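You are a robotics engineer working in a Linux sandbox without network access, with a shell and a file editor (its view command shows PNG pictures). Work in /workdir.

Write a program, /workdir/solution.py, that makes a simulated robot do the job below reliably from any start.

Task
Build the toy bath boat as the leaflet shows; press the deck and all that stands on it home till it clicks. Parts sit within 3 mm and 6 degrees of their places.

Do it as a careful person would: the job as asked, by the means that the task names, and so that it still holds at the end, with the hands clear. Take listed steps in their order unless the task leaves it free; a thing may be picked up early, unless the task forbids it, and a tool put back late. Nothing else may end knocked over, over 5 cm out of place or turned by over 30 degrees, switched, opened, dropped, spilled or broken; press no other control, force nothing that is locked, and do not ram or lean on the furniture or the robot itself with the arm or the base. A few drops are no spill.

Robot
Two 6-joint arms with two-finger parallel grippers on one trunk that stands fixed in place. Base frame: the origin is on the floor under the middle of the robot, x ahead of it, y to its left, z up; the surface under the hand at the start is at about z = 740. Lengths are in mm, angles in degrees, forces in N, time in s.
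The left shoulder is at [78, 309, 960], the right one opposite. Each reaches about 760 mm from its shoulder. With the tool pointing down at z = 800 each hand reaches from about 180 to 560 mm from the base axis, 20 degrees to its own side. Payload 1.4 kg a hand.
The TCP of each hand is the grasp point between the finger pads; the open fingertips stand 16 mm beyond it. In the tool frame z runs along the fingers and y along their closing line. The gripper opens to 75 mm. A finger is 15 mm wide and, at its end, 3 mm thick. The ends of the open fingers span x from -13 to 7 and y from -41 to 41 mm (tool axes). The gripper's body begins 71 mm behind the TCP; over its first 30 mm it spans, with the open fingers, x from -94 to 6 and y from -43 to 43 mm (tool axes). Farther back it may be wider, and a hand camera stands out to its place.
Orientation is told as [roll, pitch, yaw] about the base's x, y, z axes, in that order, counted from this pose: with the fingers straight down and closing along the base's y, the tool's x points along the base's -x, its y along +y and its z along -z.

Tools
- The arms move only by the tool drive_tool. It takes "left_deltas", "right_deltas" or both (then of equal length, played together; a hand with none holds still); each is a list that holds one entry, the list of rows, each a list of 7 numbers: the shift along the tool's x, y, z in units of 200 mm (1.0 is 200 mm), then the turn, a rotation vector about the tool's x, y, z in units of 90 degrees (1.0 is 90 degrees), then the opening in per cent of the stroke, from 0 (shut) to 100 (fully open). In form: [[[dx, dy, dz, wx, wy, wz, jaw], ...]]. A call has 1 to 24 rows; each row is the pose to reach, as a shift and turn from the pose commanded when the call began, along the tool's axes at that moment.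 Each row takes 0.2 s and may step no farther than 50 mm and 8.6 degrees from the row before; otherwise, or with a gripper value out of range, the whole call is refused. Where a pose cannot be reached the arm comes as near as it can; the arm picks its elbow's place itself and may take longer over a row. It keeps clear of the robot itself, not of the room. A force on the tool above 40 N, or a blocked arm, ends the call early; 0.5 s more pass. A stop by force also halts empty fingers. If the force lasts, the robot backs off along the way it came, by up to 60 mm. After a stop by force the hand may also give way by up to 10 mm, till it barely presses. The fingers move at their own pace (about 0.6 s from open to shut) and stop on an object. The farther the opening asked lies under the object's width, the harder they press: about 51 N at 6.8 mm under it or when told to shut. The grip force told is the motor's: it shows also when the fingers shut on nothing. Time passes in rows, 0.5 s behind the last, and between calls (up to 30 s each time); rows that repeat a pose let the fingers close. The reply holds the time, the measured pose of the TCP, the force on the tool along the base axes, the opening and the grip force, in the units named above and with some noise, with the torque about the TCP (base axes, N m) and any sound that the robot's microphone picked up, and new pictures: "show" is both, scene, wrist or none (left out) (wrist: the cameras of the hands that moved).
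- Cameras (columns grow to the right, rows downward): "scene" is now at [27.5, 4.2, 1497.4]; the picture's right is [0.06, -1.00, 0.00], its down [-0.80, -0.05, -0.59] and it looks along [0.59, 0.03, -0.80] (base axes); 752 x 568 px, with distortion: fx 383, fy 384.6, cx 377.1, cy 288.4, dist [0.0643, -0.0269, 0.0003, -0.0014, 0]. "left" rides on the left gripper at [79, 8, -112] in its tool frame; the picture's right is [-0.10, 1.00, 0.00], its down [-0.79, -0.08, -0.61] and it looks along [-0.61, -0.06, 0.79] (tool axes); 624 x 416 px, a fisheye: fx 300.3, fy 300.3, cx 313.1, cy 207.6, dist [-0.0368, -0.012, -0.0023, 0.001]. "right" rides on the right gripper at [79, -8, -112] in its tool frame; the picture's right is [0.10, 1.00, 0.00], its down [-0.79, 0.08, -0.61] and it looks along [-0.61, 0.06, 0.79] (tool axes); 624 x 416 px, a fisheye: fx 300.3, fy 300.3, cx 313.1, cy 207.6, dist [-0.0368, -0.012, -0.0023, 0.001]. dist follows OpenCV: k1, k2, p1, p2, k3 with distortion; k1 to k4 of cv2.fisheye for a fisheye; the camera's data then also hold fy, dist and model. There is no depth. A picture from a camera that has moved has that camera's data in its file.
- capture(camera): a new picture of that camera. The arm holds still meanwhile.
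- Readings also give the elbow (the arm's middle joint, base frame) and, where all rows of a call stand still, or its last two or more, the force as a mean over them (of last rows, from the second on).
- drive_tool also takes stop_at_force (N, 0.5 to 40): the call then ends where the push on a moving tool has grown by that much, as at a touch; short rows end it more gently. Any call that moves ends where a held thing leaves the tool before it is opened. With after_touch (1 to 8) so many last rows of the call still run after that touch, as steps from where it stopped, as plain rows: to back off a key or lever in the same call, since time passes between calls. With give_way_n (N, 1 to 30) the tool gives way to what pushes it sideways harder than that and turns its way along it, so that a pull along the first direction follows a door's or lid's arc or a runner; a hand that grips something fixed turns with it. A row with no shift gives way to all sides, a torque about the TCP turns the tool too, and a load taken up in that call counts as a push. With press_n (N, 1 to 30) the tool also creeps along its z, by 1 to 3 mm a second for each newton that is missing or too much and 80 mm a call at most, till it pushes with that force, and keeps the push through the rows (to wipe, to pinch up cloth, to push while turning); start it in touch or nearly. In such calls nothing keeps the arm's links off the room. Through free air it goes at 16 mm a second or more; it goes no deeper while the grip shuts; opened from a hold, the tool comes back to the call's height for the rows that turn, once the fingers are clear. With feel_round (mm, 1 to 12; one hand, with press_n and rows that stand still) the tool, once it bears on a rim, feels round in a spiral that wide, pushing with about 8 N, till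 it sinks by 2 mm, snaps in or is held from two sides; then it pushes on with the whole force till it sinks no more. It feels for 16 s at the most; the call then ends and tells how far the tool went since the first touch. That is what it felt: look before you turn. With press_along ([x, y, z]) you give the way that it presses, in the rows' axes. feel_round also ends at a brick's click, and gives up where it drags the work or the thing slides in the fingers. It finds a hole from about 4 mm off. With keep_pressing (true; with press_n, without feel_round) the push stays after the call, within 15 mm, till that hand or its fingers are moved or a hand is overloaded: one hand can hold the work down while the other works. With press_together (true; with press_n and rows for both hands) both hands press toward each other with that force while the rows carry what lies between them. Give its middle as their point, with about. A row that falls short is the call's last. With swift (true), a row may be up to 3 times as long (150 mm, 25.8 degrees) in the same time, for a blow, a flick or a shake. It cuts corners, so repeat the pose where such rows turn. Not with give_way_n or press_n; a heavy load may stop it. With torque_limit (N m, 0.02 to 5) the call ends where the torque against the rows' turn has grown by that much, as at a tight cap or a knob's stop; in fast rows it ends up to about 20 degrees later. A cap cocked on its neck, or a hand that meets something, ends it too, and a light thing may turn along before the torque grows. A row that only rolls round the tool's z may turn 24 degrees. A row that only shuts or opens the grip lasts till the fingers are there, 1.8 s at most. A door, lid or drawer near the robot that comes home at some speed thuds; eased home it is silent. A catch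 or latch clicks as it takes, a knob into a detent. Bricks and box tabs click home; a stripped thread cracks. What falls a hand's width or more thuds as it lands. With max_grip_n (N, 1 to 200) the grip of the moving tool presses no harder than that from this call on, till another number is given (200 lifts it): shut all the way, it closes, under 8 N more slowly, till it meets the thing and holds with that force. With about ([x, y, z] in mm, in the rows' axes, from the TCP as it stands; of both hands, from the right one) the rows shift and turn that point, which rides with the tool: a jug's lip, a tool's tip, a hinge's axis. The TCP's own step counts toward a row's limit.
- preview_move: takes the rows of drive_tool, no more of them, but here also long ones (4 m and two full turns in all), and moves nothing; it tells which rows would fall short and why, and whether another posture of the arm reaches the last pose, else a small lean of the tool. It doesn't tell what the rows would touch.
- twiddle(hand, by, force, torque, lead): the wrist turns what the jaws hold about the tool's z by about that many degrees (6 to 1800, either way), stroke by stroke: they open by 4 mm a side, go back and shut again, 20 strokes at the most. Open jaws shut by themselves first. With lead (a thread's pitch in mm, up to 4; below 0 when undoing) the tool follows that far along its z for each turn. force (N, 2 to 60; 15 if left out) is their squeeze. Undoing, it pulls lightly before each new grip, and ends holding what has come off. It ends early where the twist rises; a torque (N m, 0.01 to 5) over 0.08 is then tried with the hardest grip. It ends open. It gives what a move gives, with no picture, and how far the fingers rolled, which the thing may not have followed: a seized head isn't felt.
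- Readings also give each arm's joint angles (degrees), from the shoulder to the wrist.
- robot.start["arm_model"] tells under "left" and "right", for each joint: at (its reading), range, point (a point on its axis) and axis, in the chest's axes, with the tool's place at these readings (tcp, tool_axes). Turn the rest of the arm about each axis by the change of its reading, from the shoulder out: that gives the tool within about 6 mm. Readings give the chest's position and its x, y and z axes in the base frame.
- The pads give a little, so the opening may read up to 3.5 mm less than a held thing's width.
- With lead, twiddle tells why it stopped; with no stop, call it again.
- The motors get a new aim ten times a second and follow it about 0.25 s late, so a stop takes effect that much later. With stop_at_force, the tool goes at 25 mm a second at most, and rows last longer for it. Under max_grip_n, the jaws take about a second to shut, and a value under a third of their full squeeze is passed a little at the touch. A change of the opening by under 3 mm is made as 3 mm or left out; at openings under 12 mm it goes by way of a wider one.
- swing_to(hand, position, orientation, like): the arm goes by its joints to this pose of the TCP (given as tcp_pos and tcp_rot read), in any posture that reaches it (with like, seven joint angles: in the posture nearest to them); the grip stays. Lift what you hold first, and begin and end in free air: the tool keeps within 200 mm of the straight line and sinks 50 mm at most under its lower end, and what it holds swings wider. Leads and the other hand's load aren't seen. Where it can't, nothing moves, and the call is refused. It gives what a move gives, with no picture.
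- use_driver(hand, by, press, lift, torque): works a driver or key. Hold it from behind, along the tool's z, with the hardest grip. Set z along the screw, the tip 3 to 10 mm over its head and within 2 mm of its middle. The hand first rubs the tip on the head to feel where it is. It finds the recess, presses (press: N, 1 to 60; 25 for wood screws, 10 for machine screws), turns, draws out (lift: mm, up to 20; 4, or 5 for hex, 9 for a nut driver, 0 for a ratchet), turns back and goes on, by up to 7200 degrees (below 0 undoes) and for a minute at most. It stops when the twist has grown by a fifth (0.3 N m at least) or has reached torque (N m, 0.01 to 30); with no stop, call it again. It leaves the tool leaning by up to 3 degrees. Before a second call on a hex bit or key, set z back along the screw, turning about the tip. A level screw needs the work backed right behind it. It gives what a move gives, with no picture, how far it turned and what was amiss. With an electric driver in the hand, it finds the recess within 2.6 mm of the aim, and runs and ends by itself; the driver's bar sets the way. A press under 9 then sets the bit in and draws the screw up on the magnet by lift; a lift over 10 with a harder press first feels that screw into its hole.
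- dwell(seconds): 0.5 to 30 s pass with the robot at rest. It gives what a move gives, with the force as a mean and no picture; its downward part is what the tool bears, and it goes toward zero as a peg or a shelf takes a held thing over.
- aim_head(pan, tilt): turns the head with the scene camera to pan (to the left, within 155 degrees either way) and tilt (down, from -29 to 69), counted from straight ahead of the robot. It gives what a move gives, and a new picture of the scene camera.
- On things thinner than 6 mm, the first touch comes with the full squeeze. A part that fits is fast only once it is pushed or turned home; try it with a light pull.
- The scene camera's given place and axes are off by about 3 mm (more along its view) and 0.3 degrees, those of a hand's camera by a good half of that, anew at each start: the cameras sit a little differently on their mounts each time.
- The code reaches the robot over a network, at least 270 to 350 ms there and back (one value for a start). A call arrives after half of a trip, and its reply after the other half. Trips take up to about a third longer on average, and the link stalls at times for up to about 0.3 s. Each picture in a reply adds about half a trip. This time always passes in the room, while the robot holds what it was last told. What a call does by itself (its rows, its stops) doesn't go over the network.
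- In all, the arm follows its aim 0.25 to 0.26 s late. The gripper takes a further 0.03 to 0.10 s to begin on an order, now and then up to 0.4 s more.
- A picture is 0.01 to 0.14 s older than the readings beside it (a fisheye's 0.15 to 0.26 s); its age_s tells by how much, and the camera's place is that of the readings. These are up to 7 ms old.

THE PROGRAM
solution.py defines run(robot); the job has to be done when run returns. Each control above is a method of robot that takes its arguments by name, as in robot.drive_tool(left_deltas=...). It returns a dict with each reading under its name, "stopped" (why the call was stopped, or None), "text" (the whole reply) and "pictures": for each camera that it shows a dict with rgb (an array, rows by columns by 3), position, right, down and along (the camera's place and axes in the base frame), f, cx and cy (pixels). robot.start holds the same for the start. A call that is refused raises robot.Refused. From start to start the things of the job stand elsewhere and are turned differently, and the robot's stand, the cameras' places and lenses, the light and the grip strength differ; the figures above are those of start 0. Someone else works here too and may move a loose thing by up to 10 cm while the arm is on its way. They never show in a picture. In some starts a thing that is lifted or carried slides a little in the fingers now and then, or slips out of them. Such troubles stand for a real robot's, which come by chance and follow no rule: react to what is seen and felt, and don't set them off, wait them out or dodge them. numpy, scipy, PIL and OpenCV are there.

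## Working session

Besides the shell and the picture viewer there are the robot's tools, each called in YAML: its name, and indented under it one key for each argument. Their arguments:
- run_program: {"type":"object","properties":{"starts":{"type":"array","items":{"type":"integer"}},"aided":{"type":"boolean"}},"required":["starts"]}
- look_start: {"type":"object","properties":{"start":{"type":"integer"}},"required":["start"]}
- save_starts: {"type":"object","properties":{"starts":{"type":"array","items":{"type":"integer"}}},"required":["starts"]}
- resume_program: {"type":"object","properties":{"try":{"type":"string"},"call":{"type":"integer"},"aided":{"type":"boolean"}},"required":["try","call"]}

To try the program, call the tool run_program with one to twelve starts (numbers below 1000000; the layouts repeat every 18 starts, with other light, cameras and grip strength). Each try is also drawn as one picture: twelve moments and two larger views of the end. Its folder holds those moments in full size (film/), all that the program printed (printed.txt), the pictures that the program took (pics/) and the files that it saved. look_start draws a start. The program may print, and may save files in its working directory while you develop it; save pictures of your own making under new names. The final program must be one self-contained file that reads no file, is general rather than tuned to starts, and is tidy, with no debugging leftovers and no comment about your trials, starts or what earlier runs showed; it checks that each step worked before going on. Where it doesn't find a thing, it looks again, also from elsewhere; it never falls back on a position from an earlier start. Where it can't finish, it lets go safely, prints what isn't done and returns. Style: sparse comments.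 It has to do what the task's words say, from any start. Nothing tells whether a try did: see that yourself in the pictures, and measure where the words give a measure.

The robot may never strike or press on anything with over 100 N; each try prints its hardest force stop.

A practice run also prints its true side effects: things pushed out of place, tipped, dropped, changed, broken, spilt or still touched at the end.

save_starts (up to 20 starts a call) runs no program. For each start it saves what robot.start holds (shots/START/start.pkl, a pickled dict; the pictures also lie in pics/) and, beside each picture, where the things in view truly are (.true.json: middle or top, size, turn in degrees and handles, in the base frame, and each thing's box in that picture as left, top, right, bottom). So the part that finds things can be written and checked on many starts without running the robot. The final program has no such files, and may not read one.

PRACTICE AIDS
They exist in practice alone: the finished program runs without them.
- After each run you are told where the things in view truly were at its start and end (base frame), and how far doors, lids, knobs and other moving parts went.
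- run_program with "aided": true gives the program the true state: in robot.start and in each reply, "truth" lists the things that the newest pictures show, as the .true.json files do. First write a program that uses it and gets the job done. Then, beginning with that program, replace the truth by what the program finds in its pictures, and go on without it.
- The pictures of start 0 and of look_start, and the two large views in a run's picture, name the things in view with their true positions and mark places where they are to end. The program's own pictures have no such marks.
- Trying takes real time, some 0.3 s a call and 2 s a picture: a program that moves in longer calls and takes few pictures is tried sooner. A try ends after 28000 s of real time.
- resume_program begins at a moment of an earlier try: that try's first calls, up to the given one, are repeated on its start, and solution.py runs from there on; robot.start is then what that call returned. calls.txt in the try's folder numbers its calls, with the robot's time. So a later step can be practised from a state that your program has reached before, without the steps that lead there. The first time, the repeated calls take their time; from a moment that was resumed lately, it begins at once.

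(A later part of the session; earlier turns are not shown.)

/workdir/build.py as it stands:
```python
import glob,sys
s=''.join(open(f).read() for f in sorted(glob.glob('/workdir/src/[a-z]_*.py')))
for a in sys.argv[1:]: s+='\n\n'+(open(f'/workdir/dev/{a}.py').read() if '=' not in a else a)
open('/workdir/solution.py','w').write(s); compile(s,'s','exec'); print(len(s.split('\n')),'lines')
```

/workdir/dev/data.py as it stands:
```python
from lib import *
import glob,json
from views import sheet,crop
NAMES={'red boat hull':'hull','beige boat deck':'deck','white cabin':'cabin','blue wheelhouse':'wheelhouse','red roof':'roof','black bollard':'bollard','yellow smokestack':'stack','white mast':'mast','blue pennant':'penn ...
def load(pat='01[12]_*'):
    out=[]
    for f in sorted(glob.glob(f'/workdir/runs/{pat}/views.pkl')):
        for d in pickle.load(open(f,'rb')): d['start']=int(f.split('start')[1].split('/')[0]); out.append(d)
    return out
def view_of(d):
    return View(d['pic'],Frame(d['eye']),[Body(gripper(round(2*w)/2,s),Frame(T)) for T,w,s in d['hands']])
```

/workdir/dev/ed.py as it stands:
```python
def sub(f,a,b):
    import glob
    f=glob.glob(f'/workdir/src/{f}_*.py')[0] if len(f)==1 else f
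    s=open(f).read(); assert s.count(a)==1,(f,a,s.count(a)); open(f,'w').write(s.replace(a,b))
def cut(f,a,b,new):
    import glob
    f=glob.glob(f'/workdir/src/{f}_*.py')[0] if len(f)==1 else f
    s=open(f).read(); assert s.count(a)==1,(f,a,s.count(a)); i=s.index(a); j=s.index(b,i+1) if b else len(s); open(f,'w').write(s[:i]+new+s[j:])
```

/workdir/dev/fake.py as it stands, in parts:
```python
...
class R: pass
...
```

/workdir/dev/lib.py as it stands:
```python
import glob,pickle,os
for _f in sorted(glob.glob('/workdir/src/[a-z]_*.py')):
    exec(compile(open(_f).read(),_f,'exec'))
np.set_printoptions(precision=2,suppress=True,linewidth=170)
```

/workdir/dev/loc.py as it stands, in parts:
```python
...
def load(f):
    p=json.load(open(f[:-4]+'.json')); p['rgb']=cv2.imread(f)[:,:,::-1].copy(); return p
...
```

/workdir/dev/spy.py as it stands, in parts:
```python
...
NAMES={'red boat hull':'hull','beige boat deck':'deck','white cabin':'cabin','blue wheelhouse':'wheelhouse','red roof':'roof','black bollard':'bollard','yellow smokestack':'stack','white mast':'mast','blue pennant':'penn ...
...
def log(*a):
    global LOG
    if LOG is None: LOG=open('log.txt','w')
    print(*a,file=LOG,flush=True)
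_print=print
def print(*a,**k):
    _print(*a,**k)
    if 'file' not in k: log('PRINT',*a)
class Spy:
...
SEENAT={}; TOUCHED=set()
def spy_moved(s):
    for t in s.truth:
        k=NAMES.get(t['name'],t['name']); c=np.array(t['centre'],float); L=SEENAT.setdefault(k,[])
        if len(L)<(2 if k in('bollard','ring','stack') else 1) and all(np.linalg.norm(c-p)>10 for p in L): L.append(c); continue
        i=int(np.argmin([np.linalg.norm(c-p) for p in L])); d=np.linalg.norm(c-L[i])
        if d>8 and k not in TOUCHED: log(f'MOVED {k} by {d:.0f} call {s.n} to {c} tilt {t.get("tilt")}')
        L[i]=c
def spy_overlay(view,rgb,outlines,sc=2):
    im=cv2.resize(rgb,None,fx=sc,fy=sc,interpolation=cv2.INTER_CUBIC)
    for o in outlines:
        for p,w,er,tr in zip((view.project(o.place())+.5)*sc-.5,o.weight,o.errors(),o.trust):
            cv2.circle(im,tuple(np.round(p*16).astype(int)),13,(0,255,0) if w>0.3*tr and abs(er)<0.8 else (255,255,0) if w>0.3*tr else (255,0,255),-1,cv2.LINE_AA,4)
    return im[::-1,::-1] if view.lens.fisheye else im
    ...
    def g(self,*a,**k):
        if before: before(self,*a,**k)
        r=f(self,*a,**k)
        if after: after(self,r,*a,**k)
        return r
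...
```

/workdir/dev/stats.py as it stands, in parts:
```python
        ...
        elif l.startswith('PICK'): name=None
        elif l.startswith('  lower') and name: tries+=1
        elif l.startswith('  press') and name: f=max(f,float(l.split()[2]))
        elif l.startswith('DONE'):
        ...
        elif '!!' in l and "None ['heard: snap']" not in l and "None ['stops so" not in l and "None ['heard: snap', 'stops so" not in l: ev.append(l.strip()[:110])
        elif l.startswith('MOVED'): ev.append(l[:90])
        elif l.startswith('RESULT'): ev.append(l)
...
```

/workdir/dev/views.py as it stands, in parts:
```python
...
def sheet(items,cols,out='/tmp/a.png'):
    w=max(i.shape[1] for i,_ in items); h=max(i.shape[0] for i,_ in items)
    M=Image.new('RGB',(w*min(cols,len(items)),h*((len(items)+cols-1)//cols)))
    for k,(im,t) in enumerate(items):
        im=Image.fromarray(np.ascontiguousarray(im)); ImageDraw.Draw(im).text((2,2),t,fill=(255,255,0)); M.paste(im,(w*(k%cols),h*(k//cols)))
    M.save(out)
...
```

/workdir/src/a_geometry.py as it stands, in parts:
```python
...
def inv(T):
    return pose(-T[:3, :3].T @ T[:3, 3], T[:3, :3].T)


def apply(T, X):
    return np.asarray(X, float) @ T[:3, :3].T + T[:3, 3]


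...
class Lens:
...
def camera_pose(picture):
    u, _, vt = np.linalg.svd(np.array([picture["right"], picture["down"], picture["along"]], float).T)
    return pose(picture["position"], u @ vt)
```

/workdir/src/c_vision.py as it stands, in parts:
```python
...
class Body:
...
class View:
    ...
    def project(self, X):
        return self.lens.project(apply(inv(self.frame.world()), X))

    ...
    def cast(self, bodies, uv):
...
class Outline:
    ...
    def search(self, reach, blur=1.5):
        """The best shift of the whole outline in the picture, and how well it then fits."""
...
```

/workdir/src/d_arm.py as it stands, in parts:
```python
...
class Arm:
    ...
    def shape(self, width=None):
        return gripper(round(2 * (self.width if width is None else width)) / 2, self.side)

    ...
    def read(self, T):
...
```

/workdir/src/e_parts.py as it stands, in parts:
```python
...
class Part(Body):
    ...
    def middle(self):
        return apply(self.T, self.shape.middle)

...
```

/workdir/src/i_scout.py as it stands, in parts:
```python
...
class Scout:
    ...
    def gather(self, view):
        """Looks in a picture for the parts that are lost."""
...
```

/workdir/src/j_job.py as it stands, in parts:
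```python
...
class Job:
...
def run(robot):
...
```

```bash
cd /workdir/dev && cat > e1.py <<'E'
from ed import *
cut('spy.py','def spy_moved(s):','def spy_overlay(','''def spy_moved(s):
    for k in {NAMES.get(t['name'],t['name']) for t in s.truth}:
        C=[np.array(t['centre'],float) for t in s.truth if NAMES.get(t['name'],t['name'])==k]; L=SEENAT.setdefault(k,[]); n=2 if k in('bollard','ring','stack') else 1
        new=[c for c in C if all(np.linalg.norm(c-p)>8 for p in L)]
        for c in new:
            if len(L)>=n and k not in TOUCHED: log(f'MOVED {k} call {s.n} to {c} from {min(L,key=lambda p:np.linalg.norm(c-p))}')
        if len(C)==n: L[:]=C
        else:
            L[:]=[next((c for c in C if np.linalg.norm(c-p)<=8),p) for p in L]+new
''')
sub('stats.py',"elif l.startswith('  lower') and name: tries+=1\n        elif l.startswith('  press') and name: f=max(f,float(l.split()[2]))","elif l.startswith('  press') and name: f=max(f,float(l.split()[2])); tries+=l.split()[2]=='1.0'")
sub('stats.py',"elif l.startswith('MOVED'): ev.append(l[:90])","elif l.startswith('MOVED') and (len(sys.argv)>2 or ' by ' not in l): ev.append(l[:90])")
E
python e1.py; python stats.py 018 | cut -c1-150; grep -E "ballast|ball=" ../runs/018_start17/log.txt | cut -c1-150 | head -30;  grep -E "found.*ballast" ../runs/018_start13/log.txt ../runs/018_start4/log.txt | cut -c1-170; ls ../runs/018_start4/pics | head -5
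```

```text
start1 deck18 boll12 boll12 cabi18 stac18 stac24 whee24 roof12 beac12 mast18 penn12 picks 33 
     !! call 260 stopped in row 7 (right hand): the held thing left the tool; the commanded pose is now the measure 
     the right arm stopped: stopped in row 7 (right hand): the held thing l 
     the cabin is not where it was
start4  picks 3 
     the cabin is not where it was 
     the hull is not where it seemed 
     the ballast is not where it seemed x6 
     Not fitted: ballast, axle, deck, port bollard, starboard bollard, lowe
start5 ball8x2 deck24 boll18 boll12 cabi18x2 stac18 stac24 whee24 roof18 beac18 mast18 penn12 picks 29 
     the hull is not where it was
start6 deck18 boll18 boll18 cabi24 stac18 stac18 whee30 roof35x2 mast18 penn12 picks 29 
     !! call 1000 stopped in row 4 (left hand): the arm was blocked; the commanded pose is now the measured one ['s
start7 deck24 boll18 boll18 cabi24 stac30 stac18 whee24 roof30 beac18 mast24 picks 28 
     the axle is not where it was 
     !! call 940 None ['heard: snap, pop']
start9 deck24 boll18 boll12 cabi18 stac24 stac24 whee24 roof18 beac12 mast24 penn12 picks 28
start12 deck12x2 boll12 cabi24 stac24 stac24 whee24 roof12 mast24 picks 35 
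     the hull is not where it was
start13 ball8x2 deck24 boll12 cabi30 stac18 stac18 roof18 beac12 mast24 picks 27 
     the ballast is not where it seemed
start14 deck24 boll12 boll12 cabi18 stac18 stac18 whee30 roof18 beac18 mast24 penn18 picks 28
start15 deck24 boll12 boll12 cabi18 stac18 stac18 whee12 roof24 beac12 mast24 penn12 picks 31
start16 deck12 cabi24 stac18 stac12 whee24 roof30 mast30 penn12 picks 28 
     the deck is not where it was
start17  picks 4 
     the ballast is not where it seemed x6 
     Not fitted: ballast, axle, deck, port bollard, starboard bollard, lowe
STEP ballast call 145 t 283.4
  found 148 ballast [257.  467.9 749. ] up [ 0. -0.  1.] support 0.28  true-est [-23.  194.1   0. ] tilt 0 yaw 60.0/171
INSPECT ballast call 148 [257.  467.9 749. ]
PRINT Setback: the ballast is not where it seemed
STEP ballast call 148 t 293.0
  rivals ballast ['0.16/1.00/0', '0.12/1.31/50']
  rivals ballast ['0.23/1.00/0', '0.18/1.69/31', '0.17/1.51/61']
  rivals ballast ['0.10/4.05/0', '0.10/1.00/70']
  rivals ballast ['0.22/1.00/0', '0.18/5.28/84']
  rivals ballast ['0.55/1.00/0', '0.45/9.91/30']
  rivals ballast ['0.22/1.00/0', '0.16/1.51/42']
  rivals ballast ['0.20/1.00/0', '0.16/1.10/88']
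  found 164 ballast [ 285.5 -104.7  749. ] up [ 0. -0.  1.] support 0.58  true-est [-51.5 766.7  -0. ] tilt 0 yaw 60.0/164
INSPECT ballast call 164 [ 285.5 -104.7  749. ]
PRINT Setback: the ballast is not where it seemed
STEP ballast call 166 t 349.9
  rivals ballast ['0.16/1.74/0', '0.12/1.00/50']
  rivals ballast ['0.11/1.52/0', '0.08/1.00/89']
  rivals ballast ['0.19/1.00/0', '0.16/2.80/61', '0.15/4.11/90']
  found 179 ballast [ 507.  -375.1  749. ] up [0. 0. 1.] support 0.39  true-est [-273.  1037.1   -0. ] tilt 0 yaw 60.0/90
INSPECT ballast call 179 [ 507.  -375.1  749. ]
PRINT Setback: the ballast is not where it seemed
STEP ballast call 185 t 399.4
  rivals ballast ['0.16/1.00/0', '0.15/2.28/35']
  rivals ballast ['0.12/3.07/0', '0.11/1.00/88']
  found 188 ballast [ 488.5 -103.3  749. ] up [ 0. -0.  1.] support 0.37  true-est [-254.5  765.3    0. ] tilt 0 yaw 60.0/100
INSPECT ballast call 188 [ 488.5 -103.3  749. ]
PRINT Setback: the ballast is not where it seemed
STEP ballast call 190 t 415.8
  rivals ballast ['0.13/1.00/0', '0.10/1.93/48', '0.13/2.03/79']
../runs/018_start13/log.txt:  found 16 ballast [469.5 174.  749. ] up [-0. -0.  1.] support 0.74  true-est [-53.5 -79.    0. ] tilt 0 yaw 146.0/80
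../runs/018_start13/log.txt:  found 96 ballast [417.6  87.8 749. ] up [-0. -0.  1.] support 0.86  true-est [-1.6  7.2 -0. ] tilt 0 yaw 146.0/146
../runs/018_start13/log.txt:  found 98 ballast [417.4  88.8 749. ] up [-0. -0.  1.] support 0.68  true-est [-1.4  6.2 -0. ] tilt 0 yaw 146.0/145
../runs/018_start4/log.txt:  found 8 ballast [395.1 497.3 749. ] up [-0. -0.  1.] support 0.46  true-est [  19.9 -492.3    0. ] tilt 0 yaw 28.0/119
../runs/018_start4/log.txt:  found 109 ballast [395.1 497.6 749. ] up [-0. -0.  1.] support 0.49  true-est [  18.9 -492.6    0. ] tilt 0 yaw 28.0/118
../runs/018_start4/log.txt:  found 110 ballast [396.9 497.5 749. ] up [-0. -0.  1.] support 0.46  true-est [  17.1 -492.5    0. ] tilt 0 yaw 28.0/119
../runs/018_start4/log.txt:  found 111 ballast [394.3 497.2 749. ] up [-0. -0.  1.] support 0.5  true-est [  19.7 -492.2    0. ] tilt 0 yaw 28.0/120
../runs/018_start4/log.txt:  found 112 ballast [399.  497.3 749. ] up [-0. -0.  1.] support 0.47  true-est [  15.  -492.3    0. ] tilt 0 yaw 28.0/103
../runs/018_start4/log.txt:  found 113 ballast [397.3 495.2 749. ] up [-0. -0.  1.] support 0.72  true-est [  16.7 -490.2    0. ] tilt 0 yaw 28.0/121
000_left.json
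000_left.png
000_right.json
000_right.png
000_scene.json
```

```bash
cd /workdir/dev && cat views.py | head -40; ls ../runs/018_start4/pics | sed -n 6,20p; python - <<'E'
import json
print(json.load(open('/workdir/runs/018_start4/pics/000_scene.json')))
E
grep -n "pop" -B8 -A6 ../runs/018_start7/log.txt | cut -c1-200
```

```text
from kin import *
from PIL import Image, ImageDraw
def shots(run):
    out=[]
    for i,(tag,r,cmd) in enumerate(pickle.load(open(f'/workdir/runs/{run}/log.pkl','rb'))):
        for c,p in r.get('pictures',{}).items():
            out.append(dict(i=i,tag=tag,cam=c,pic=p,r=r,run=run))
    return out
def sheet(items,cols,out='/tmp/a.png'):
    w=max(i.shape[1] for i,_ in items); h=max(i.shape[0] for i,_ in items)
    M=Image.new('RGB',(w*min(cols,len(items)),h*((len(items)+cols-1)//cols)))
    for k,(im,t) in enumerate(items):
        im=Image.fromarray(np.ascontiguousarray(im)); ImageDraw.Draw(im).text((2,2),t,fill=(255,255,0)); M.paste(im,(w*(k%cols),h*(k//cols)))
    M.save(out)
def crop(rgb,uv,half,sc):
    hx,hy=(half,half) if np.isscalar(half) else half
    A=np.array([[-1/sc,0,uv[0]+hx],[0,-1/sc,uv[1]+hy]])
    return cv2.warpAffine(rgb,A,(int(2*hx*sc),int(2*hy*sc)),flags=cv2.INTER_CUBIC|cv2.WARP_INVERSE_MAP)
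def find(s,name,col=None):
    c=Cam(s['pic']); best=None
    for t in s['r'].get('truth',[]):
        if t['name']==name:
            uv=c.proj(t['centre']); d=np.linalg.norm(uv-[312,120])
            if best is None or d<best[0]: best=(d,uv,t)
    return best
000_scene.png
001_left.json
001_left.png
002_right.json
002_right.png
003_scene.json
003_scene.png
010_scene.json
010_scene.png
011_left.json
011_left.png
015_left.json
015_left.png
016_right.json
016_right.png
{'position': [18.9, 14.0, 1489.4], 'right': [0.2118, -0.9773, 0.0], 'down': [-0.8476, -0.1837, -0.4978], 'along': [0.4865, 0.1054, -0.8673], 'f': 298.1, 'cx': 377.1, 'cy': 288.4, 'fy': 299.3, 'dist': [0.0643, -0.0269, 0.0003, -0.0014, 0], 'model': 'radial', 'age_s': 0.034}
921-MOVED stack by 24 call 922 to [367.  -4. 834.] tilt 0
922-  look 922 hand hull=1.0 roof*=0.9  held [ 0.9 -0.1  2.7 -0.   2.8 -0. ] sd[0.3 0.1 0.5 0.5 0.9 0.4] true-est [-2.  -1.8 -2.9] tilt 4 yaw -180.0/0
923-  settle 926 miss 0.3
924-  lower 935 left 3.6 F[-2.  -1.8  4.7] lead[  0.3   0.6 -11.6] at[ 0.5 -0.1  2.  -0.1  0.1 -0.1]
925-  press 936 6 F[-0.5 -0.9  5.8] lead[ -3.5  -6.2 -14.6] at[ 0.1  1.   1.6 -0.   0.1  0. ]
926-  press 937 12 F[ 0.8  0.8 11.8] lead[ -6.7 -14.  -27.7] at[ 0.2  2.  -0.   0.1  0.   0. ]
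927-  press 938 18 F[-1.4 -0.4 17.6] lead[-10.4 -22.2 -42. ] at[ 0.3  2.7 -1.2  0.1 -0.1  0.2]
928-  press 939 24 F[-0.6  1.1 22.8] lead[-14.5 -31.  -55.4] at[ 0.4  2.8 -2.2  0.2 -0.1  0.2]
929:   !! call 940 None ['heard: snap, pop']
930-  press 940 30 F[-0.6  0.8 27.1] lead[-17.6 -38.7 -64.7] at[ 2.2  4.4 -6.6  0.6 -0.5  0.4]
931-   !! call 941 None ['heard: snap']
932-  press 941 1.0 F[2.7 1.8 4.9] lead[-2.6 -3.7 -9.1] at[-0.1  1.4 -0.2 -0.5  0.2  0.5]
933-MOVED bollard by 32 call 944 to [280. -20. 794.] tilt 0
934-MOVED bollard by 32 call 944 to [280.  12. 794.] tilt 0
935-MOVED stack by 24 call 944 to [343.  -4. 834.] tilt 0
```

```bash
cd /workdir/dev && cat > lg.sh <<'E'
# lg.sh RUN 'from-pattern' N
grep -v "^MOVED.* by " /workdir/runs/$1/log.txt | grep -A$3 -m1 "$2" | cut -c1-${4:-190}
E
bash lg.sh 018_start6 "FIT roof" 32; bash lg.sh 018_start7 "press 941" 4
```

```text
FIT roof
  look 980 hand cabi=0.4 roof*=0.7  held [-0.9  0.1  1.1 -0.1  0.4  0.4] sd[0.2 0.1 0.4 0.4 0.5 0.4] true-est [ 1.3  1.1 -0.9] tilt 1 yaw -2.0/-2
  settle 983 miss 0.8
  look 984 hand hull=0.9 roof*=0.7  held [-0.8  0.   1.1 -0.1  0.5  0.6] sd[0.2 0.1 0.3 0.4 0.5 0.4] true-est [ 1.2  1.6 -0.9] tilt 1 yaw -2.0/-2
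  settle 986 miss 0.5
  lower 993 left 5.0 F[ 0.8 -0.3  6.4] lead[ -1.1   0.4 -10.8] at[-0.6  0.4  3.3  0.2  0.1  0.3]
  press 994 6 F[ 1.1 -0.5  6.2] lead[ -2.2   7.6 -15.6] at[-0.1 -0.   3.   0.1  0.1  0.2]
  press 995 12 F[-0.1  0.  11.4] lead[ -5.7  15.8 -30.2] at[ 0.1 -0.5  2.1  0.  -0.   0.4]
  press 996 18 F[ 0.8 -2.6 18.2] lead[ -9.1  25.  -44.6] at[ 0.4 -0.7  0.8 -0.  -0.1  0.3]
  press 997 24 F[ 0.5  0.  23.3] lead[-11.1  33.9 -57.7] at[ 2.5 -1.1 -1.4 -0.2 -0.3  0.1]
  press 998 30 F[-0.2  0.9 28.2] lead[-15.7  42.9 -68.9] at[ 3.7 -1.7 -5.4 -0.6 -0.7  0. ]
  press 999 35 F[ 0.4  0.1 33.4] lead[-18.7  50.3 -81.4] at[ 4.4 -2.  -7.5 -0.7 -0.9 -0.2]
   !! call 1000 stopped in row 4 (left hand): the arm was blocked; the commanded pose is now the measured one ['stops so far: 1', 'stopped in row 4 (left hand): the arm was blocked; the comm
   !! call 1001 None ['stops so far: 1']
  press 1001 1.0 F[-1.5  1.6  4.5] lead[-2.   0.7 -1.1] at[ 3.8  1.2  3.2  0.5 -0.8 -0.2]
   !! call 1002 None ['stops so far: 1']
   !! call 1003 None ['stops so far: 1']
  look 1004 hand roof*=0.7 mast=0.4  held [-0.9  0.1  1.1 -0.1  0.6  0.5] sd[0.2 0.1 0.3 0.4 0.5 0.3] true-est [ 0.5  0.8 -0.4] tilt 3 yaw -2.0/-2
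   !! call 1005 None ['stops so far: 1']
   !! call 1006 None ['stops so far: 1']
   !! call 1007 None ['stops so far: 1']
   !! call 1008 None ['stops so far: 1']
   !! call 1009 None ['stops so far: 1']
  settle 1009 miss 3.2
  look 1010 hand hull=0.9 roof*=0.7  held [-0.8  0.1  1.1 -0.1  0.7  0.6] sd[0.2 0.1 0.3 0.4 0.5 0.3] true-est [-0.   0.  -0.8] tilt 2 yaw -1.0/-2
   !! call 1011 None ['stops so far: 1']
   !! call 1012 None ['stops so far: 1']
   !! call 1013 None ['stops so far: 1']
   !! call 1014 None ['stops so far: 1']
   !! call 1015 None ['stops so far: 1']
   !! call 1016 None ['stops so far: 1']
   !! call 1017 None ['stops so far: 1']
   !! call 1018 None ['stops so far: 1']
  press 941 1.0 F[2.7 1.8 4.9] lead[-2.6 -3.7 -9.1] at[-0.1  1.4 -0.2 -0.5  0.2  0.5]
  look 944 hand  
DONE roof support 0.8967000873578808  true-est [-2.5 -1.1 -1.5] tilt 0 yaw -179.0/-180 hull  true-est [-3.  -1.2 -0.8] tilt 0 yaw 180.0/179
STEP beacon call 944 t 1560.5
  look 947 scene hull=0.7 boll=0.2 boll=0.3 ring=0.4 stac=0.4 
```

```bash
cd /workdir/dev && cat > lg.sh <<'E'
# lg.sh RUN 'from-pattern' N
grep -v -E "^MOVED.* by |None \['stops so" /workdir/runs/$1/log.txt | grep -A$3 -m1 "$2" | cut -c1-${4:-190}
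E
bash lg.sh 018_start6 "look 1010" 14; python - <<'E'
import re,glob,numpy as np,collections
D=collections.defaultdict(list)
for f in sorted(glob.glob('/workdir/runs/018_*/log.txt')):
    name=None; rows=[]; sn=False
    for l in open(f):
        if l.startswith('FIT'): name=l.split()[-1]; rows=[]
        if l.startswith('PICK'): name=None
        if name and 'heard' in l: sn=True
        if name and l.startswith('  press'):
            F=float(l.split()[2]); at=np.array(re.search(r'at\[(.*?)\]',l).group(1).split(),float)
            if F>1: rows.append((F,at,sn))
            else:
                pre=[r for r in rows if not r[2]]
                if name in('roof','wheelhouse','stack','mast','cabin') and rows: D[name].append(f"{f.split('start')[1].split('/')[0]}:{rows[-1][0]:.0f}N({rows[-1][1][0]:.1f},{rows[-1][1][1]:.1f},{rows[-1][1][2]:.1f})")
                rows=[]
            sn=False
for k,v in D.items(): print(k,' '.join(v))
E
```

```text
  look 1010 hand hull=0.9 roof*=0.7  held [-0.8  0.1  1.1 -0.1  0.7  0.6] sd[0.2 0.1 0.3 0.4 0.5 0.3] true-est [-0.   0.  -0.8] tilt 2 yaw -1.0/-2
  settle 1020 miss 1.0
  lower 1031 left 0.1 F[ 3.5 -3.1  7.5] lead[-2.3 -0.1  0.5] at[-0.8  1.  -1.6  0.1  0.3  0.1]
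  press 1032 6 F[-5.8  5.1  9.6] lead[ -3.9   6.8 -13.9] at[-1.5 -0.5 -3.4 -0.2  0.1  0.1]
  press 1033 12 F[-0.7  0.1 16.5] lead[ -6.   16.1 -29.6] at[-0.9 -0.9 -4.6 -0.6 -0.2 -0.1]
   !! call 1034 None ['heard: snap', 'stops so far: 1']
  press 1034 18 F[-1.4  1.7 21. ] lead[ -9.3  25.7 -43.8] at[-0.4  0.2 -6.3 -0.5 -0.7 -0.1]
  press 1035 1.0 F[-0.1  0.9  6.2] lead[-0.7  2.4 -5.9] at[-0.9  1.6 -3.3 -0.1 -0.4 -0.3]
  look 1038 hand hull=0.9 
DONE roof support 0.7252521203157379  true-est [ 2.2  0.3 -1.7] tilt 0 yaw -2.0/178 hull  true-est [ 2.9  0.5 -0.7] tilt 0 yaw 178.0/178
STEP beacon call 1038 t 1755.5
  look 1042 scene hull=0.7 boll=0.1 boll=0.2 
INSPECT beacon call 1042 [ 271.8 -295.5  748.8]
  look 1044 hand hull=1.0 
  found 1044 beacon [ 271.8 -295.   748.7] up [0. 0. 1.] support 1.0  true-est [3.2 3.  0.3] tilt 0 yaw 157.0/-15
cabin 1:18N(-1.4,1.1,-0.6) 12:24N(0.8,-4.0,-3.4) 13:30N(0.0,3.1,-6.0) 14:18N(-0.9,1.6,-1.5) 15:18N(1.1,-0.5,-0.4) 16:24N(2.2,0.1,-4.1) 5:12N(-1.8,0.2,7.9) 5:18N(-0.5,0.5,-2.0) 6:24N(-1.3,2.0,-2.4) 7:24N(1.0,3.2,-4.1) 9:18N(-0.5,1.4,-1.6)
stack 1:18N(-1.9,-1.8,-4.3) 1:24N(-3.2,1.6,-3.0) 12:24N(-0.5,-3.8,-5.7) 12:24N(0.3,-4.1,-5.4) 13:18N(-0.3,-2.1,-6.0) 13:18N(-0.2,0.4,-4.1) 14:18N(-0.9,1.6,-3.3) 14:18N(-0.8,1.9,-3.3) 15:18N(-2.2,-1.5,-7.1) 15:18N(-1.1,0.4,-3.9) 16:18N(-1.0,-1.3,-5.2) 16:12N(2.0,3.5,-2.8) 5:18N(-3.0,2.6,-5.9) 5:24N(-1.8,1.1,-5.8) 6:18N(-1.0,2.0,-3.5) 6:18N(-2.4,3.2,-3.9) 7:30N(0.6,4.1,-8.5) 7:18N(-0.6,2.2,-4.5) 9:24N(-0.1,0.1,-3.8) 9:24N(-0.8,-0.9,-3.5)
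wheelhouse 1:24N(-2.1,1.4,-2.1) 12:24N(-1.3,0.9,-3.4) 13:6N(-0.6,1.9,-0.8) 14:30N(1.0,2.9,-6.1) 15:12N(0.4,-4.1,-1.5) 16:24N(1.0,1.7,-4.4) 5:24N(-2.0,2.1,-3.7) 6:30N(2.9,-2.8,-9.8) 7:24N(-1.6,-1.0,-3.5) 9:24N(-1.2,-0.7,-2.7)
roof 1:12N(-2.1,0.4,-1.2) 12:12N(-0.8,-2.8,-2.0) 13:18N(-1.0,0.6,-3.4) 14:18N(-0.5,1.2,-2.4) 15:24N(3.0,-4.1,-4.3) 16:30N(2.4,2.7,-7.4) 5:18N(-2.2,2.7,-2.4) 6:35N(4.4,-2.0,-7.5) 6:18N(-0.4,0.2,-6.3) 7:30N(2.2,4.4,-6.6) 9:18N(-0.1,0.2,-2.7)
mast 1:18N(-1.2,-0.1,-1.7) 12:24N(1.8,-5.1,-3.4) 13:24N(-0.6,2.3,-2.2) 14:24N(-0.6,5.9,-2.2) 15:24N(-0.1,-0.1,-2.6) 16:30N(3.8,4.6,-5.2) 5:18N(-1.8,2.0,-3.0) 6:18N(-1.7,2.4,-2.0) 7:24N(-0.1,2.9,-2.3) 9:24N(0.1,0.7,-0.9)
```

```bash
cd /workdir/dev && cat > t32.py <<'E'
import numpy as np,json,glob,cv2
exec(open('/workdir/dev/lib.py').read())
from views import sheet
from PIL import Image
B={1:(687,366),4:(415,5),5:(509,-48),6:(563,158),7:(296,35),9:(542,261),12:(478,575),13:(416,95),14:(630,216),15:(716,209),16:(575,248),17:(234,662)}
it=[]
def cr(run,xy,n='010'):
    f=f'/workdir/runs/{run}/pics/{n}_scene'
    f=sorted(glob.glob(f'/workdir/runs/{run}/pics/*_scene.json'))[2][:-5]
    p=json.load(open(f+'.json')); im=np.array(Image.open(f+'.png').convert('RGB'))
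    uv=Lens(p).project(apply(inv(camera_pose(p)),[*xy,749.]))
    A=np.array([[1/5,0,uv[0]-30],[0,1/5,uv[1]-25]])
    return cv2.warpAffine(im,A,(300,250),flags=cv2.INTER_CUBIC|cv2.WARP_INVERSE_MAP),f"{run[4:]} {uv.round()} f{p['f']}"
for s,xy in B.items(): it.append(cr(f'018_start{s}',xy))
it+=[cr('018_start4',(388,497)),cr('018_start13',(469,174)),cr('018_start17',(257,468))]
sheet(it,5)
E
python t32.py
```

```text
(no output)
```

View /tmp/a.png

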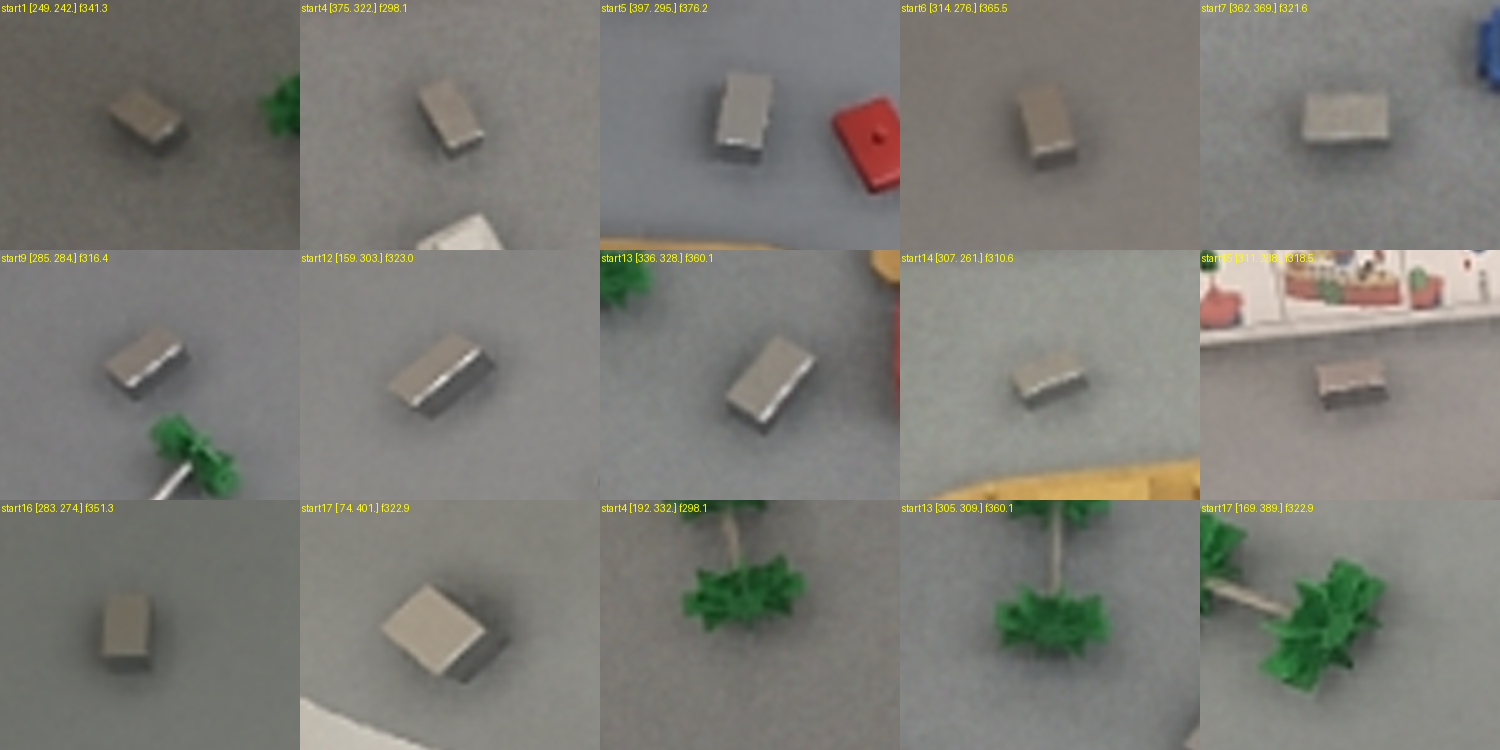

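save_starts:
  starts: [100,101,102,103,104,105,106,107,108,109,110,111,112,113,114,115,116,117,118,119]

```text
shots/100: start.pkl, pics/000_scene.true.json, pics/000_right.true.json, pics/000_left.true.json
shots/101: start.pkl, pics/000_scene.true.json, pics/000_right.true.json, pics/000_left.true.json
shots/102: start.pkl, pics/000_scene.true.json, pics/000_right.true.json, pics/000_left.true.json
shots/103: start.pkl, pics/000_scene.true.json, pics/000_right.true.json, pics/000_left.true.json
shots/104: start.pkl, pics/000_scene.true.json, pics/000_right.true.json, pics/000_left.true.json
shots/105: start.pkl, pics/000_scene.true.json, pics/000_right.true.json, pics/000_left.true.json
shots/106: start.pkl, pics/000_scene.true.json, pics/000_right.true.json, pics/000_left.true.json
shots/107: start.pkl, pics/000_scene.true.json, pics/000_right.true.json, pics/000_left.true.json
shots/108: start.pkl, pics/000_scene.true.json, pics/000_right.true.json, pics/000_left.true.json
shots/109: start.pkl, pics/000_scene.true.json, pics/000_right.true.json, pics/000_left.true.json
shots/110: start.pkl, pics/000_scene.true.json, pics/000_right.true.json, pics/000_left.true.json
shots/111: start.pkl, pics/000_scene.true.json, pics/000_right.true.json, pics/000_left.true.json
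shots/112: start.pkl, pics/000_scene.true.json, pics/000_right.true.json, pics/000_left.true.json
shots/113: start.pkl, pics/000_scene.true.json, pics/000_right.true.json, pics/000_left.true.json
shots/114: start.pkl, pics/000_scene.true.json, pics/000_right.true.json, pics/000_left.true.json
shots/115: start.pkl, pics/000_scene.true.json, pics/000_right.true.json, pics/000_left.true.json
shots/116: start.pkl, pics/000_scene.true.json, pics/000_right.true.json, pics/000_left.true.json
shots/117: start.pkl, pics/000_scene.true.json, pics/000_right.true.json, pics/000_left.true.json
shots/118: start.pkl, pics/000_scene.true.json, pics/000_right.true.json, pics/000_left.true.json
shots/119: start.pkl, pics/000_scene.true.json, pics/000_right.true.json, pics/000_left.true.json
```

```bash
cd /workdir
cat dev/t12.py | head -30
```

```text
from data import *
import sys,time
from draw import overlay
def truth_pose(t):
    n=NAMES[t['name']]; shape=SHAPES[n]
    R=rot('z',t['yaw']) if t['tilt']==0 else rot('z',t['yaw']+180)@rot('y',-90) if n!='pennant' else rot('z',t['yaw'])@rot('x',90)@rot('z',10)
    T=resting(shape,R,np.array(t['centre']))
    if n=='mast': T[2,3]+=10
    return T
def err(d,kind,T):
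    m=apply(T,SHAPES[kind].middle); ts=[t for t in d['truth'] if NAMES.get(t['name'])==kind.replace('board','mast')]
    if not ts: return 'notruth'
    t=min(ts,key=lambda t:np.linalg.norm(t['centre']-m)); TT=truth_pose(t)
    if kind=='board': return f"mast at {apply(inv(T),t['centre'])[:2].round(1)} dyaw {wrap(heading(T[:3,0])-t['yaw'],180):.0f}"
    return f"{np.linalg.norm(t['centre']-m):.1f}mm {apart(kind,T,TT):.0f}deg"
ORDER=['hull','deck','board','cabin','axle','wheelhouse','roof','stack','ring','pennant','beacon','bollard','ballast']
if __name__=='__main__':
  for d in [d for d in load() if d['tag']=='scene']:
    v=view_of(d); known=[]; t0=time.time(); print('==',d['start'])
    for kind in ORDER:
        f=Finder(v,known); ways=rests(kind) if kind in('stack','wheelhouse','pennant') else rests(kind)[:1]
        S=[]
        for c in f.seeds(kind)[:6]:
            s=f.identify(kind,c,ways)
            if s: f.refine(kind,s[0].T); S.append((s[0],getattr(f,'terms',None)))
        S.sort(key=lambda s:-s[0].score); n=2 if kind in('ring','bollard','stack') else 1
        print(f'  {kind:10s}',' | '.join(f'{s.score:.2f} {np.round(t,1)} {err(d,kind,s.T)}' for s,t in S[:n]),' || ',[f'{s.score:.2f}' for s,t in S[n:]])
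        for s,t in S[:n]: known.append(Body(SHAPES[kind],Frame(s.T)))
        if kind=='board':
            for t in d['truth']:
```

```bash
cd /workdir/dev && cat > t33.py <<'E'
from fake import *
import glob
from PIL import Image
def cases():
    for s in list(range(18))+list(range(100,120)): yield f'shot{s}',s,None
    for r in sorted(glob.glob('/workdir/runs/01[68]_start*')): yield r.split('/')[-1],int(r.split('start')[1]),sorted(glob.glob(r+'/pics/*_scene.json'))[2][:-5]
def setup(s,f):
    r=R(); r.start=pickle.load(open(f'/workdir/shots/{s}/start.pkl','rb')); r.Refused=KeyError
    job=Job(r); rig=job.rig; rig.robot=type('x',(),dict(npic=0,truth=[],n=0,pic=None))
    pic=r.start['pictures']['scene']; bl=[Body(a.shape(),a.hand) for a in rig.arms]
    T=json.load(open(f'/workdir/shots/{s}/pics/000_scene.true.json'))['things']
    if f:
        pic=json.load(open(f+'.json')); pic['rgb']=np.array(Image.open(f+'.png').convert('RGB')); bl=[]
        T=list({(t['name'],tuple(t['centre'])):t for c in('scene','left','right') for t in json.load(open(f'/workdir/shots/{s}/pics/000_{c}.true.json'))['things']}.values())
    rig.robot.pic=pic
    rig.head.parent.base=camera_pose(pic)
    return job,View(pic,rig.head,bl),[t for t in T if t['name'] in NAMES]
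if __name__=='__main__':
  solution.spy_match=None
  for k,(tag,s,f) in enumerate(cases()):
    if k%2!=int(sys.argv[1]): continue
    job,view,T=setup(s,f); t0=time.time(); job.scout.gather(view); out=[]
    for p in job.rig.parts:
        ts=[t for t in T if NAMES[t['name']]==p.kind]
        if p.state!='lost' and ts and min(np.linalg.norm(p.middle-t['centre']) for t in ts)>22: out.append(f'MIRAGE {p.kind} {p.middle[:2].round()}')
        if p.state!='lost' and not ts and p.kind!='board': out.append(f'EXTRA {p.kind} {p.middle[:2].round()}')
    for t in T:
        if not any(p.kind==NAMES[t['name']] and p.state!='lost' and np.linalg.norm(p.middle-t['centre'])<=22 for p in job.rig.parts): out.append(f"miss {NAMES[t['name']]} {t['centre'][:2]}")
    if out: solution._print(tag,f'{time.time()-t0:.0f}s',*out,sep='; ',flush=True)
E
cat > par.sh <<'E'
(OMP_NUM_THREADS=1 python $1 0 > /tmp/f1 2>&1 &  OMP_NUM_THREADS=1 python $1 1 > /tmp/f2 2>&1; wait); cat /tmp/f1 /tmp/f2
E
cd .. && python build.py spy && cd dev && time bash par.sh t33.py | cut -c1-200
```

```text
2118 lines
shot0; 16s; miss beacon [479.0, -236.0]; miss stack [569.0, -411.0]
shot2; 12s; MIRAGE ballast [466. 568.]; MIRAGE bollard [631. 288.]; miss ballast [477.0, 332.0]; miss ring [651.0, 315.0]; miss bollard [502.0, 393.0]; miss beacon [358.0, -56.0]; miss mast [546.0, 5.
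shot4; 10s; MIRAGE bollard [388. 275.]; miss deck [722.0, 280.0]; miss bollard [454.0, 146.0]; miss bollard [673.0, 161.0]; miss beacon [593.0, -222.0]; miss mast [577.0, -86.0]; miss pennant [675.0, 
shot6; 13s; miss pennant [499.0, -334.0]; miss stack [628.0, -400.0]
shot8; 12s; miss axle [658.0, 335.0]; miss bollard [477.0, 324.0]; miss stack [471.0, -263.0]
shot10; 13s; MIRAGE ballast [ 519. -252.]; miss ballast [289.0, 103.0]; miss axle [627.0, 194.0]; miss ring [481.0, 75.0]; miss bollard [564.0, 65.0]; miss mast [417.0, -367.0]
shot12; 12s; miss ballast [478.0, 575.0]; miss ring [613.0, 423.0]; miss ring [623.0, 486.0]; miss bollard [487.0, 409.0]
shot14; 12s; MIRAGE ballast [568. 465.]; miss ballast [630.0, 216.0]; miss ring [404.0, 394.0]; miss bollard [632.0, 357.0]; miss bollard [586.0, 414.0]
shot16; 12s; MIRAGE bollard [394. 417.]; MIRAGE wheelhouse [ 436. -287.]; miss ballast [575.0, 248.0]; miss bollard [346.0, 186.0]; miss wheelhouse [631.0, -240.0]; miss mast [550.0, -190.0]; miss pen
shot100; 13s; miss mast [417.0, -367.0]
shot102; 12s; MIRAGE bollard [759. 448.]; miss ring [623.0, 486.0]; miss bollard [487.0, 409.0]; miss roof [505.0, 19.0]; miss mast [678.0, 56.0]; miss pennant [476.0, -157.0]
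shot104; 14s; MIRAGE bollard [ 680. -706.]; miss axle [601.0, 491.0]; miss ring [482.0, 450.0]; miss bollard [632.0, 357.0]; miss bollard [586.0, 414.0]
shot106; 16s; miss ballast [575.0, 248.0]
shot108; 14s; miss pennant [725.0, -271.0]
shot110; 14s; MIRAGE bollard [287. -11.]; miss ballast [477.0, 332.0]; miss bollard [502.0, 393.0]; miss beacon [358.0, -56.0]; miss mast [546.0, 5.0]; miss pennant [631.0, -41.0]; miss stack [447.0, 
shot112; 14s; miss deck [722.0, 280.0]; miss beacon [593.0, -222.0]; miss mast [577.0, -86.0]; miss pennant [675.0, -179.0]
shot114; 15s; MIRAGE ballast [566. 331.]; miss ballast [563.0, 158.0]; miss stack [628.0, -400.0]
shot116; 16s; miss stack [471.0, -263.0]; miss stack [493.0, -349.0]
shot118; 15s; miss axle [627.0, 194.0]; miss ring [481.0, 75.0]; miss bollard [564.0, 65.0]; miss bollard [328.0, 174.0]
016_start11; 16s; miss ballast [360.0, 85.0]
018_start1; 17s; MIRAGE ballast [647.  -8.]; miss ballast [687.0, 366.0]
018_start13; 17s; miss ballast [416.0, 95.0]
018_start17; 17s; miss ballast [234.0, 662.0]
shot1; 13s; miss roof [485.0, -331.0]; miss stack [552.0, -356.0]
shot3; 12s; miss axle [508.0, 414.0]
shot5; 13s; MIRAGE bollard [299. 135.]; miss ring [525.0, 152.0]; miss ring [554.0, 225.0]; miss bollard [468.0, 159.0]; miss bollard [563.0, 67.0]; miss beacon [534.0, -253.0]; miss mast [688.0, -269
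shot7; 13s; miss beacon [440.0, -528.0]; miss pennant [526.0, -370.0]
shot9; 12s; miss ballast [542.0, 261.0]; miss ring [483.0, 378.0]; miss beacon [731.0, -286.0]; miss mast [506.0, -168.0]; miss stack [348.0, -65.0]; miss stack [406.0, -10.0]
shot11; 13s; miss axle [673.0, 21.0]; miss ring [556.0, 299.0]; miss roof [410.0, -138.0]; miss mast [604.0, -132.0]; miss stack [466.0, -148.0]
shot13; 13s; miss axle [505.0, 184.0]; miss mast [498.0, -296.0]; miss stack [586.0, 67.0]
shot15; 13s; miss axle [680.0, 477.0]; miss bollard [547.0, 368.0]; miss bollard [542.0, 287.0]
shot17; 11s; MIRAGE bollard [609. 413.]; miss ballast [234.0, 662.0]; miss ring [351.0, 612.0]; miss bollard [632.0, 432.0]; miss bollard [496.0, 544.0]; miss wheelhouse [436.0, 15.0]; miss beacon [68
shot101; 10s; miss ring [557.0, 299.0]; miss roof [410.0, -138.0]; miss mast [604.0, -132.0]; miss pennant [509.0, -227.0]; miss stack [466.0, -148.0]
shot103; 13s; MIRAGE deck [ 509. -367.]; miss ballast [416.0, 95.0]; miss axle [505.0, 184.0]; miss deck [500.0, -53.0]; miss roof [590.0, -452.0]; miss mast [498.0, -296.0]; miss stack [586.0, 67.0]
shot105; 13s; miss axle [680.0, 477.0]; miss bollard [547.0, 368.0]; miss bollard [542.0, 287.0]; miss roof [767.0, -115.0]; miss mast [593.0, -160.0]; miss stack [671.0, -256.0]
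shot107; 14s; miss ballast [234.0, 662.0]; miss ring [641.0, 387.0]; miss bollard [632.0, 432.0]; miss bollard [496.0, 544.0]; miss wheelhouse [436.0, 15.0]; miss beacon [681.0, -76.0]; miss mast [623
shot109; 13s; MIRAGE bollard [ 600. -318.]; miss ballast [687.0, 366.0]; miss axle [660.0, 251.0]; miss ring [469.0, 201.0]; miss bollard [570.0, 92.0]; miss roof [485.0, -331.0]; miss stack [552.0, -
shot113; 14s; miss ring [525.0, 152.0]; miss ring [554.0, 225.0]; miss bollard [468.0, 159.0]; miss bollard [563.0, 67.0]; miss wheelhouse [445.0, -397.0]; miss beacon [534.0, -253.0]; miss mast [688.
shot115; 16s; miss mast [594.0, -312.0]; miss pennant [526.0, -370.0]
shot117; 14s; miss ballast [542.0, 261.0]; miss ring [483.0, 378.0]; miss mast [506.0, -168.0]
shot119; 15s; miss ring [557.0, 299.0]; miss wheelhouse [465.0, 216.0]
018_start4; 15s; MIRAGE ballast [395. 497.]; miss ballast [415.0, 5.0]
real	6m49.781s
user	13m8.058s
sys	0m5.777s
```

```bash
cd /workdir/dev && cat > t34.py <<'E'
from t33 import *
from views import sheet
it=[]
for k,(tag,s,f) in enumerate(cases()):
    if not f and s<100 and s not in (0,3,13): continue
    job,view,T=setup(s,f); rig=job.rig; B=[t for t in T if NAMES[t['name']]=='ballast']
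    if not B: continue
    uv=view.project(np.array(B[0]['centre'],float))
    if np.isfinite(view.cast(view.blockers,uv[None])[0][0]): continue
    L=view.image.mean(-1); g=np.hypot(*[cv2.Sobel(cv2.GaussianBlur(L,(0,0),0.8),-1,*d) for d in((1,0),(0,1))])/8/cv2.GaussianBlur(L,(0,0),6)
    A=np.array([[1/3,0,uv[0]-30],[0,1/3,uv[1]-25]])
    w=lambda im:cv2.warpAffine(im,A,(180,150),flags=cv2.INTER_NEAREST|cv2.WARP_INVERSE_MAP)
    col=np.zeros(g.shape+(3,),np.uint8); col[g>0.012]=(0,0,160); col[g>0.018]=(0,160,0); col[g>0.026]=(220,220,0); col[g>0.04]=(255,0,0)
    it.append((np.r_[w(rig.robot.pic['rgb']),w(col)],tag))
sheet(it,10)
E
python t34.py
```

```text
(no output)
```

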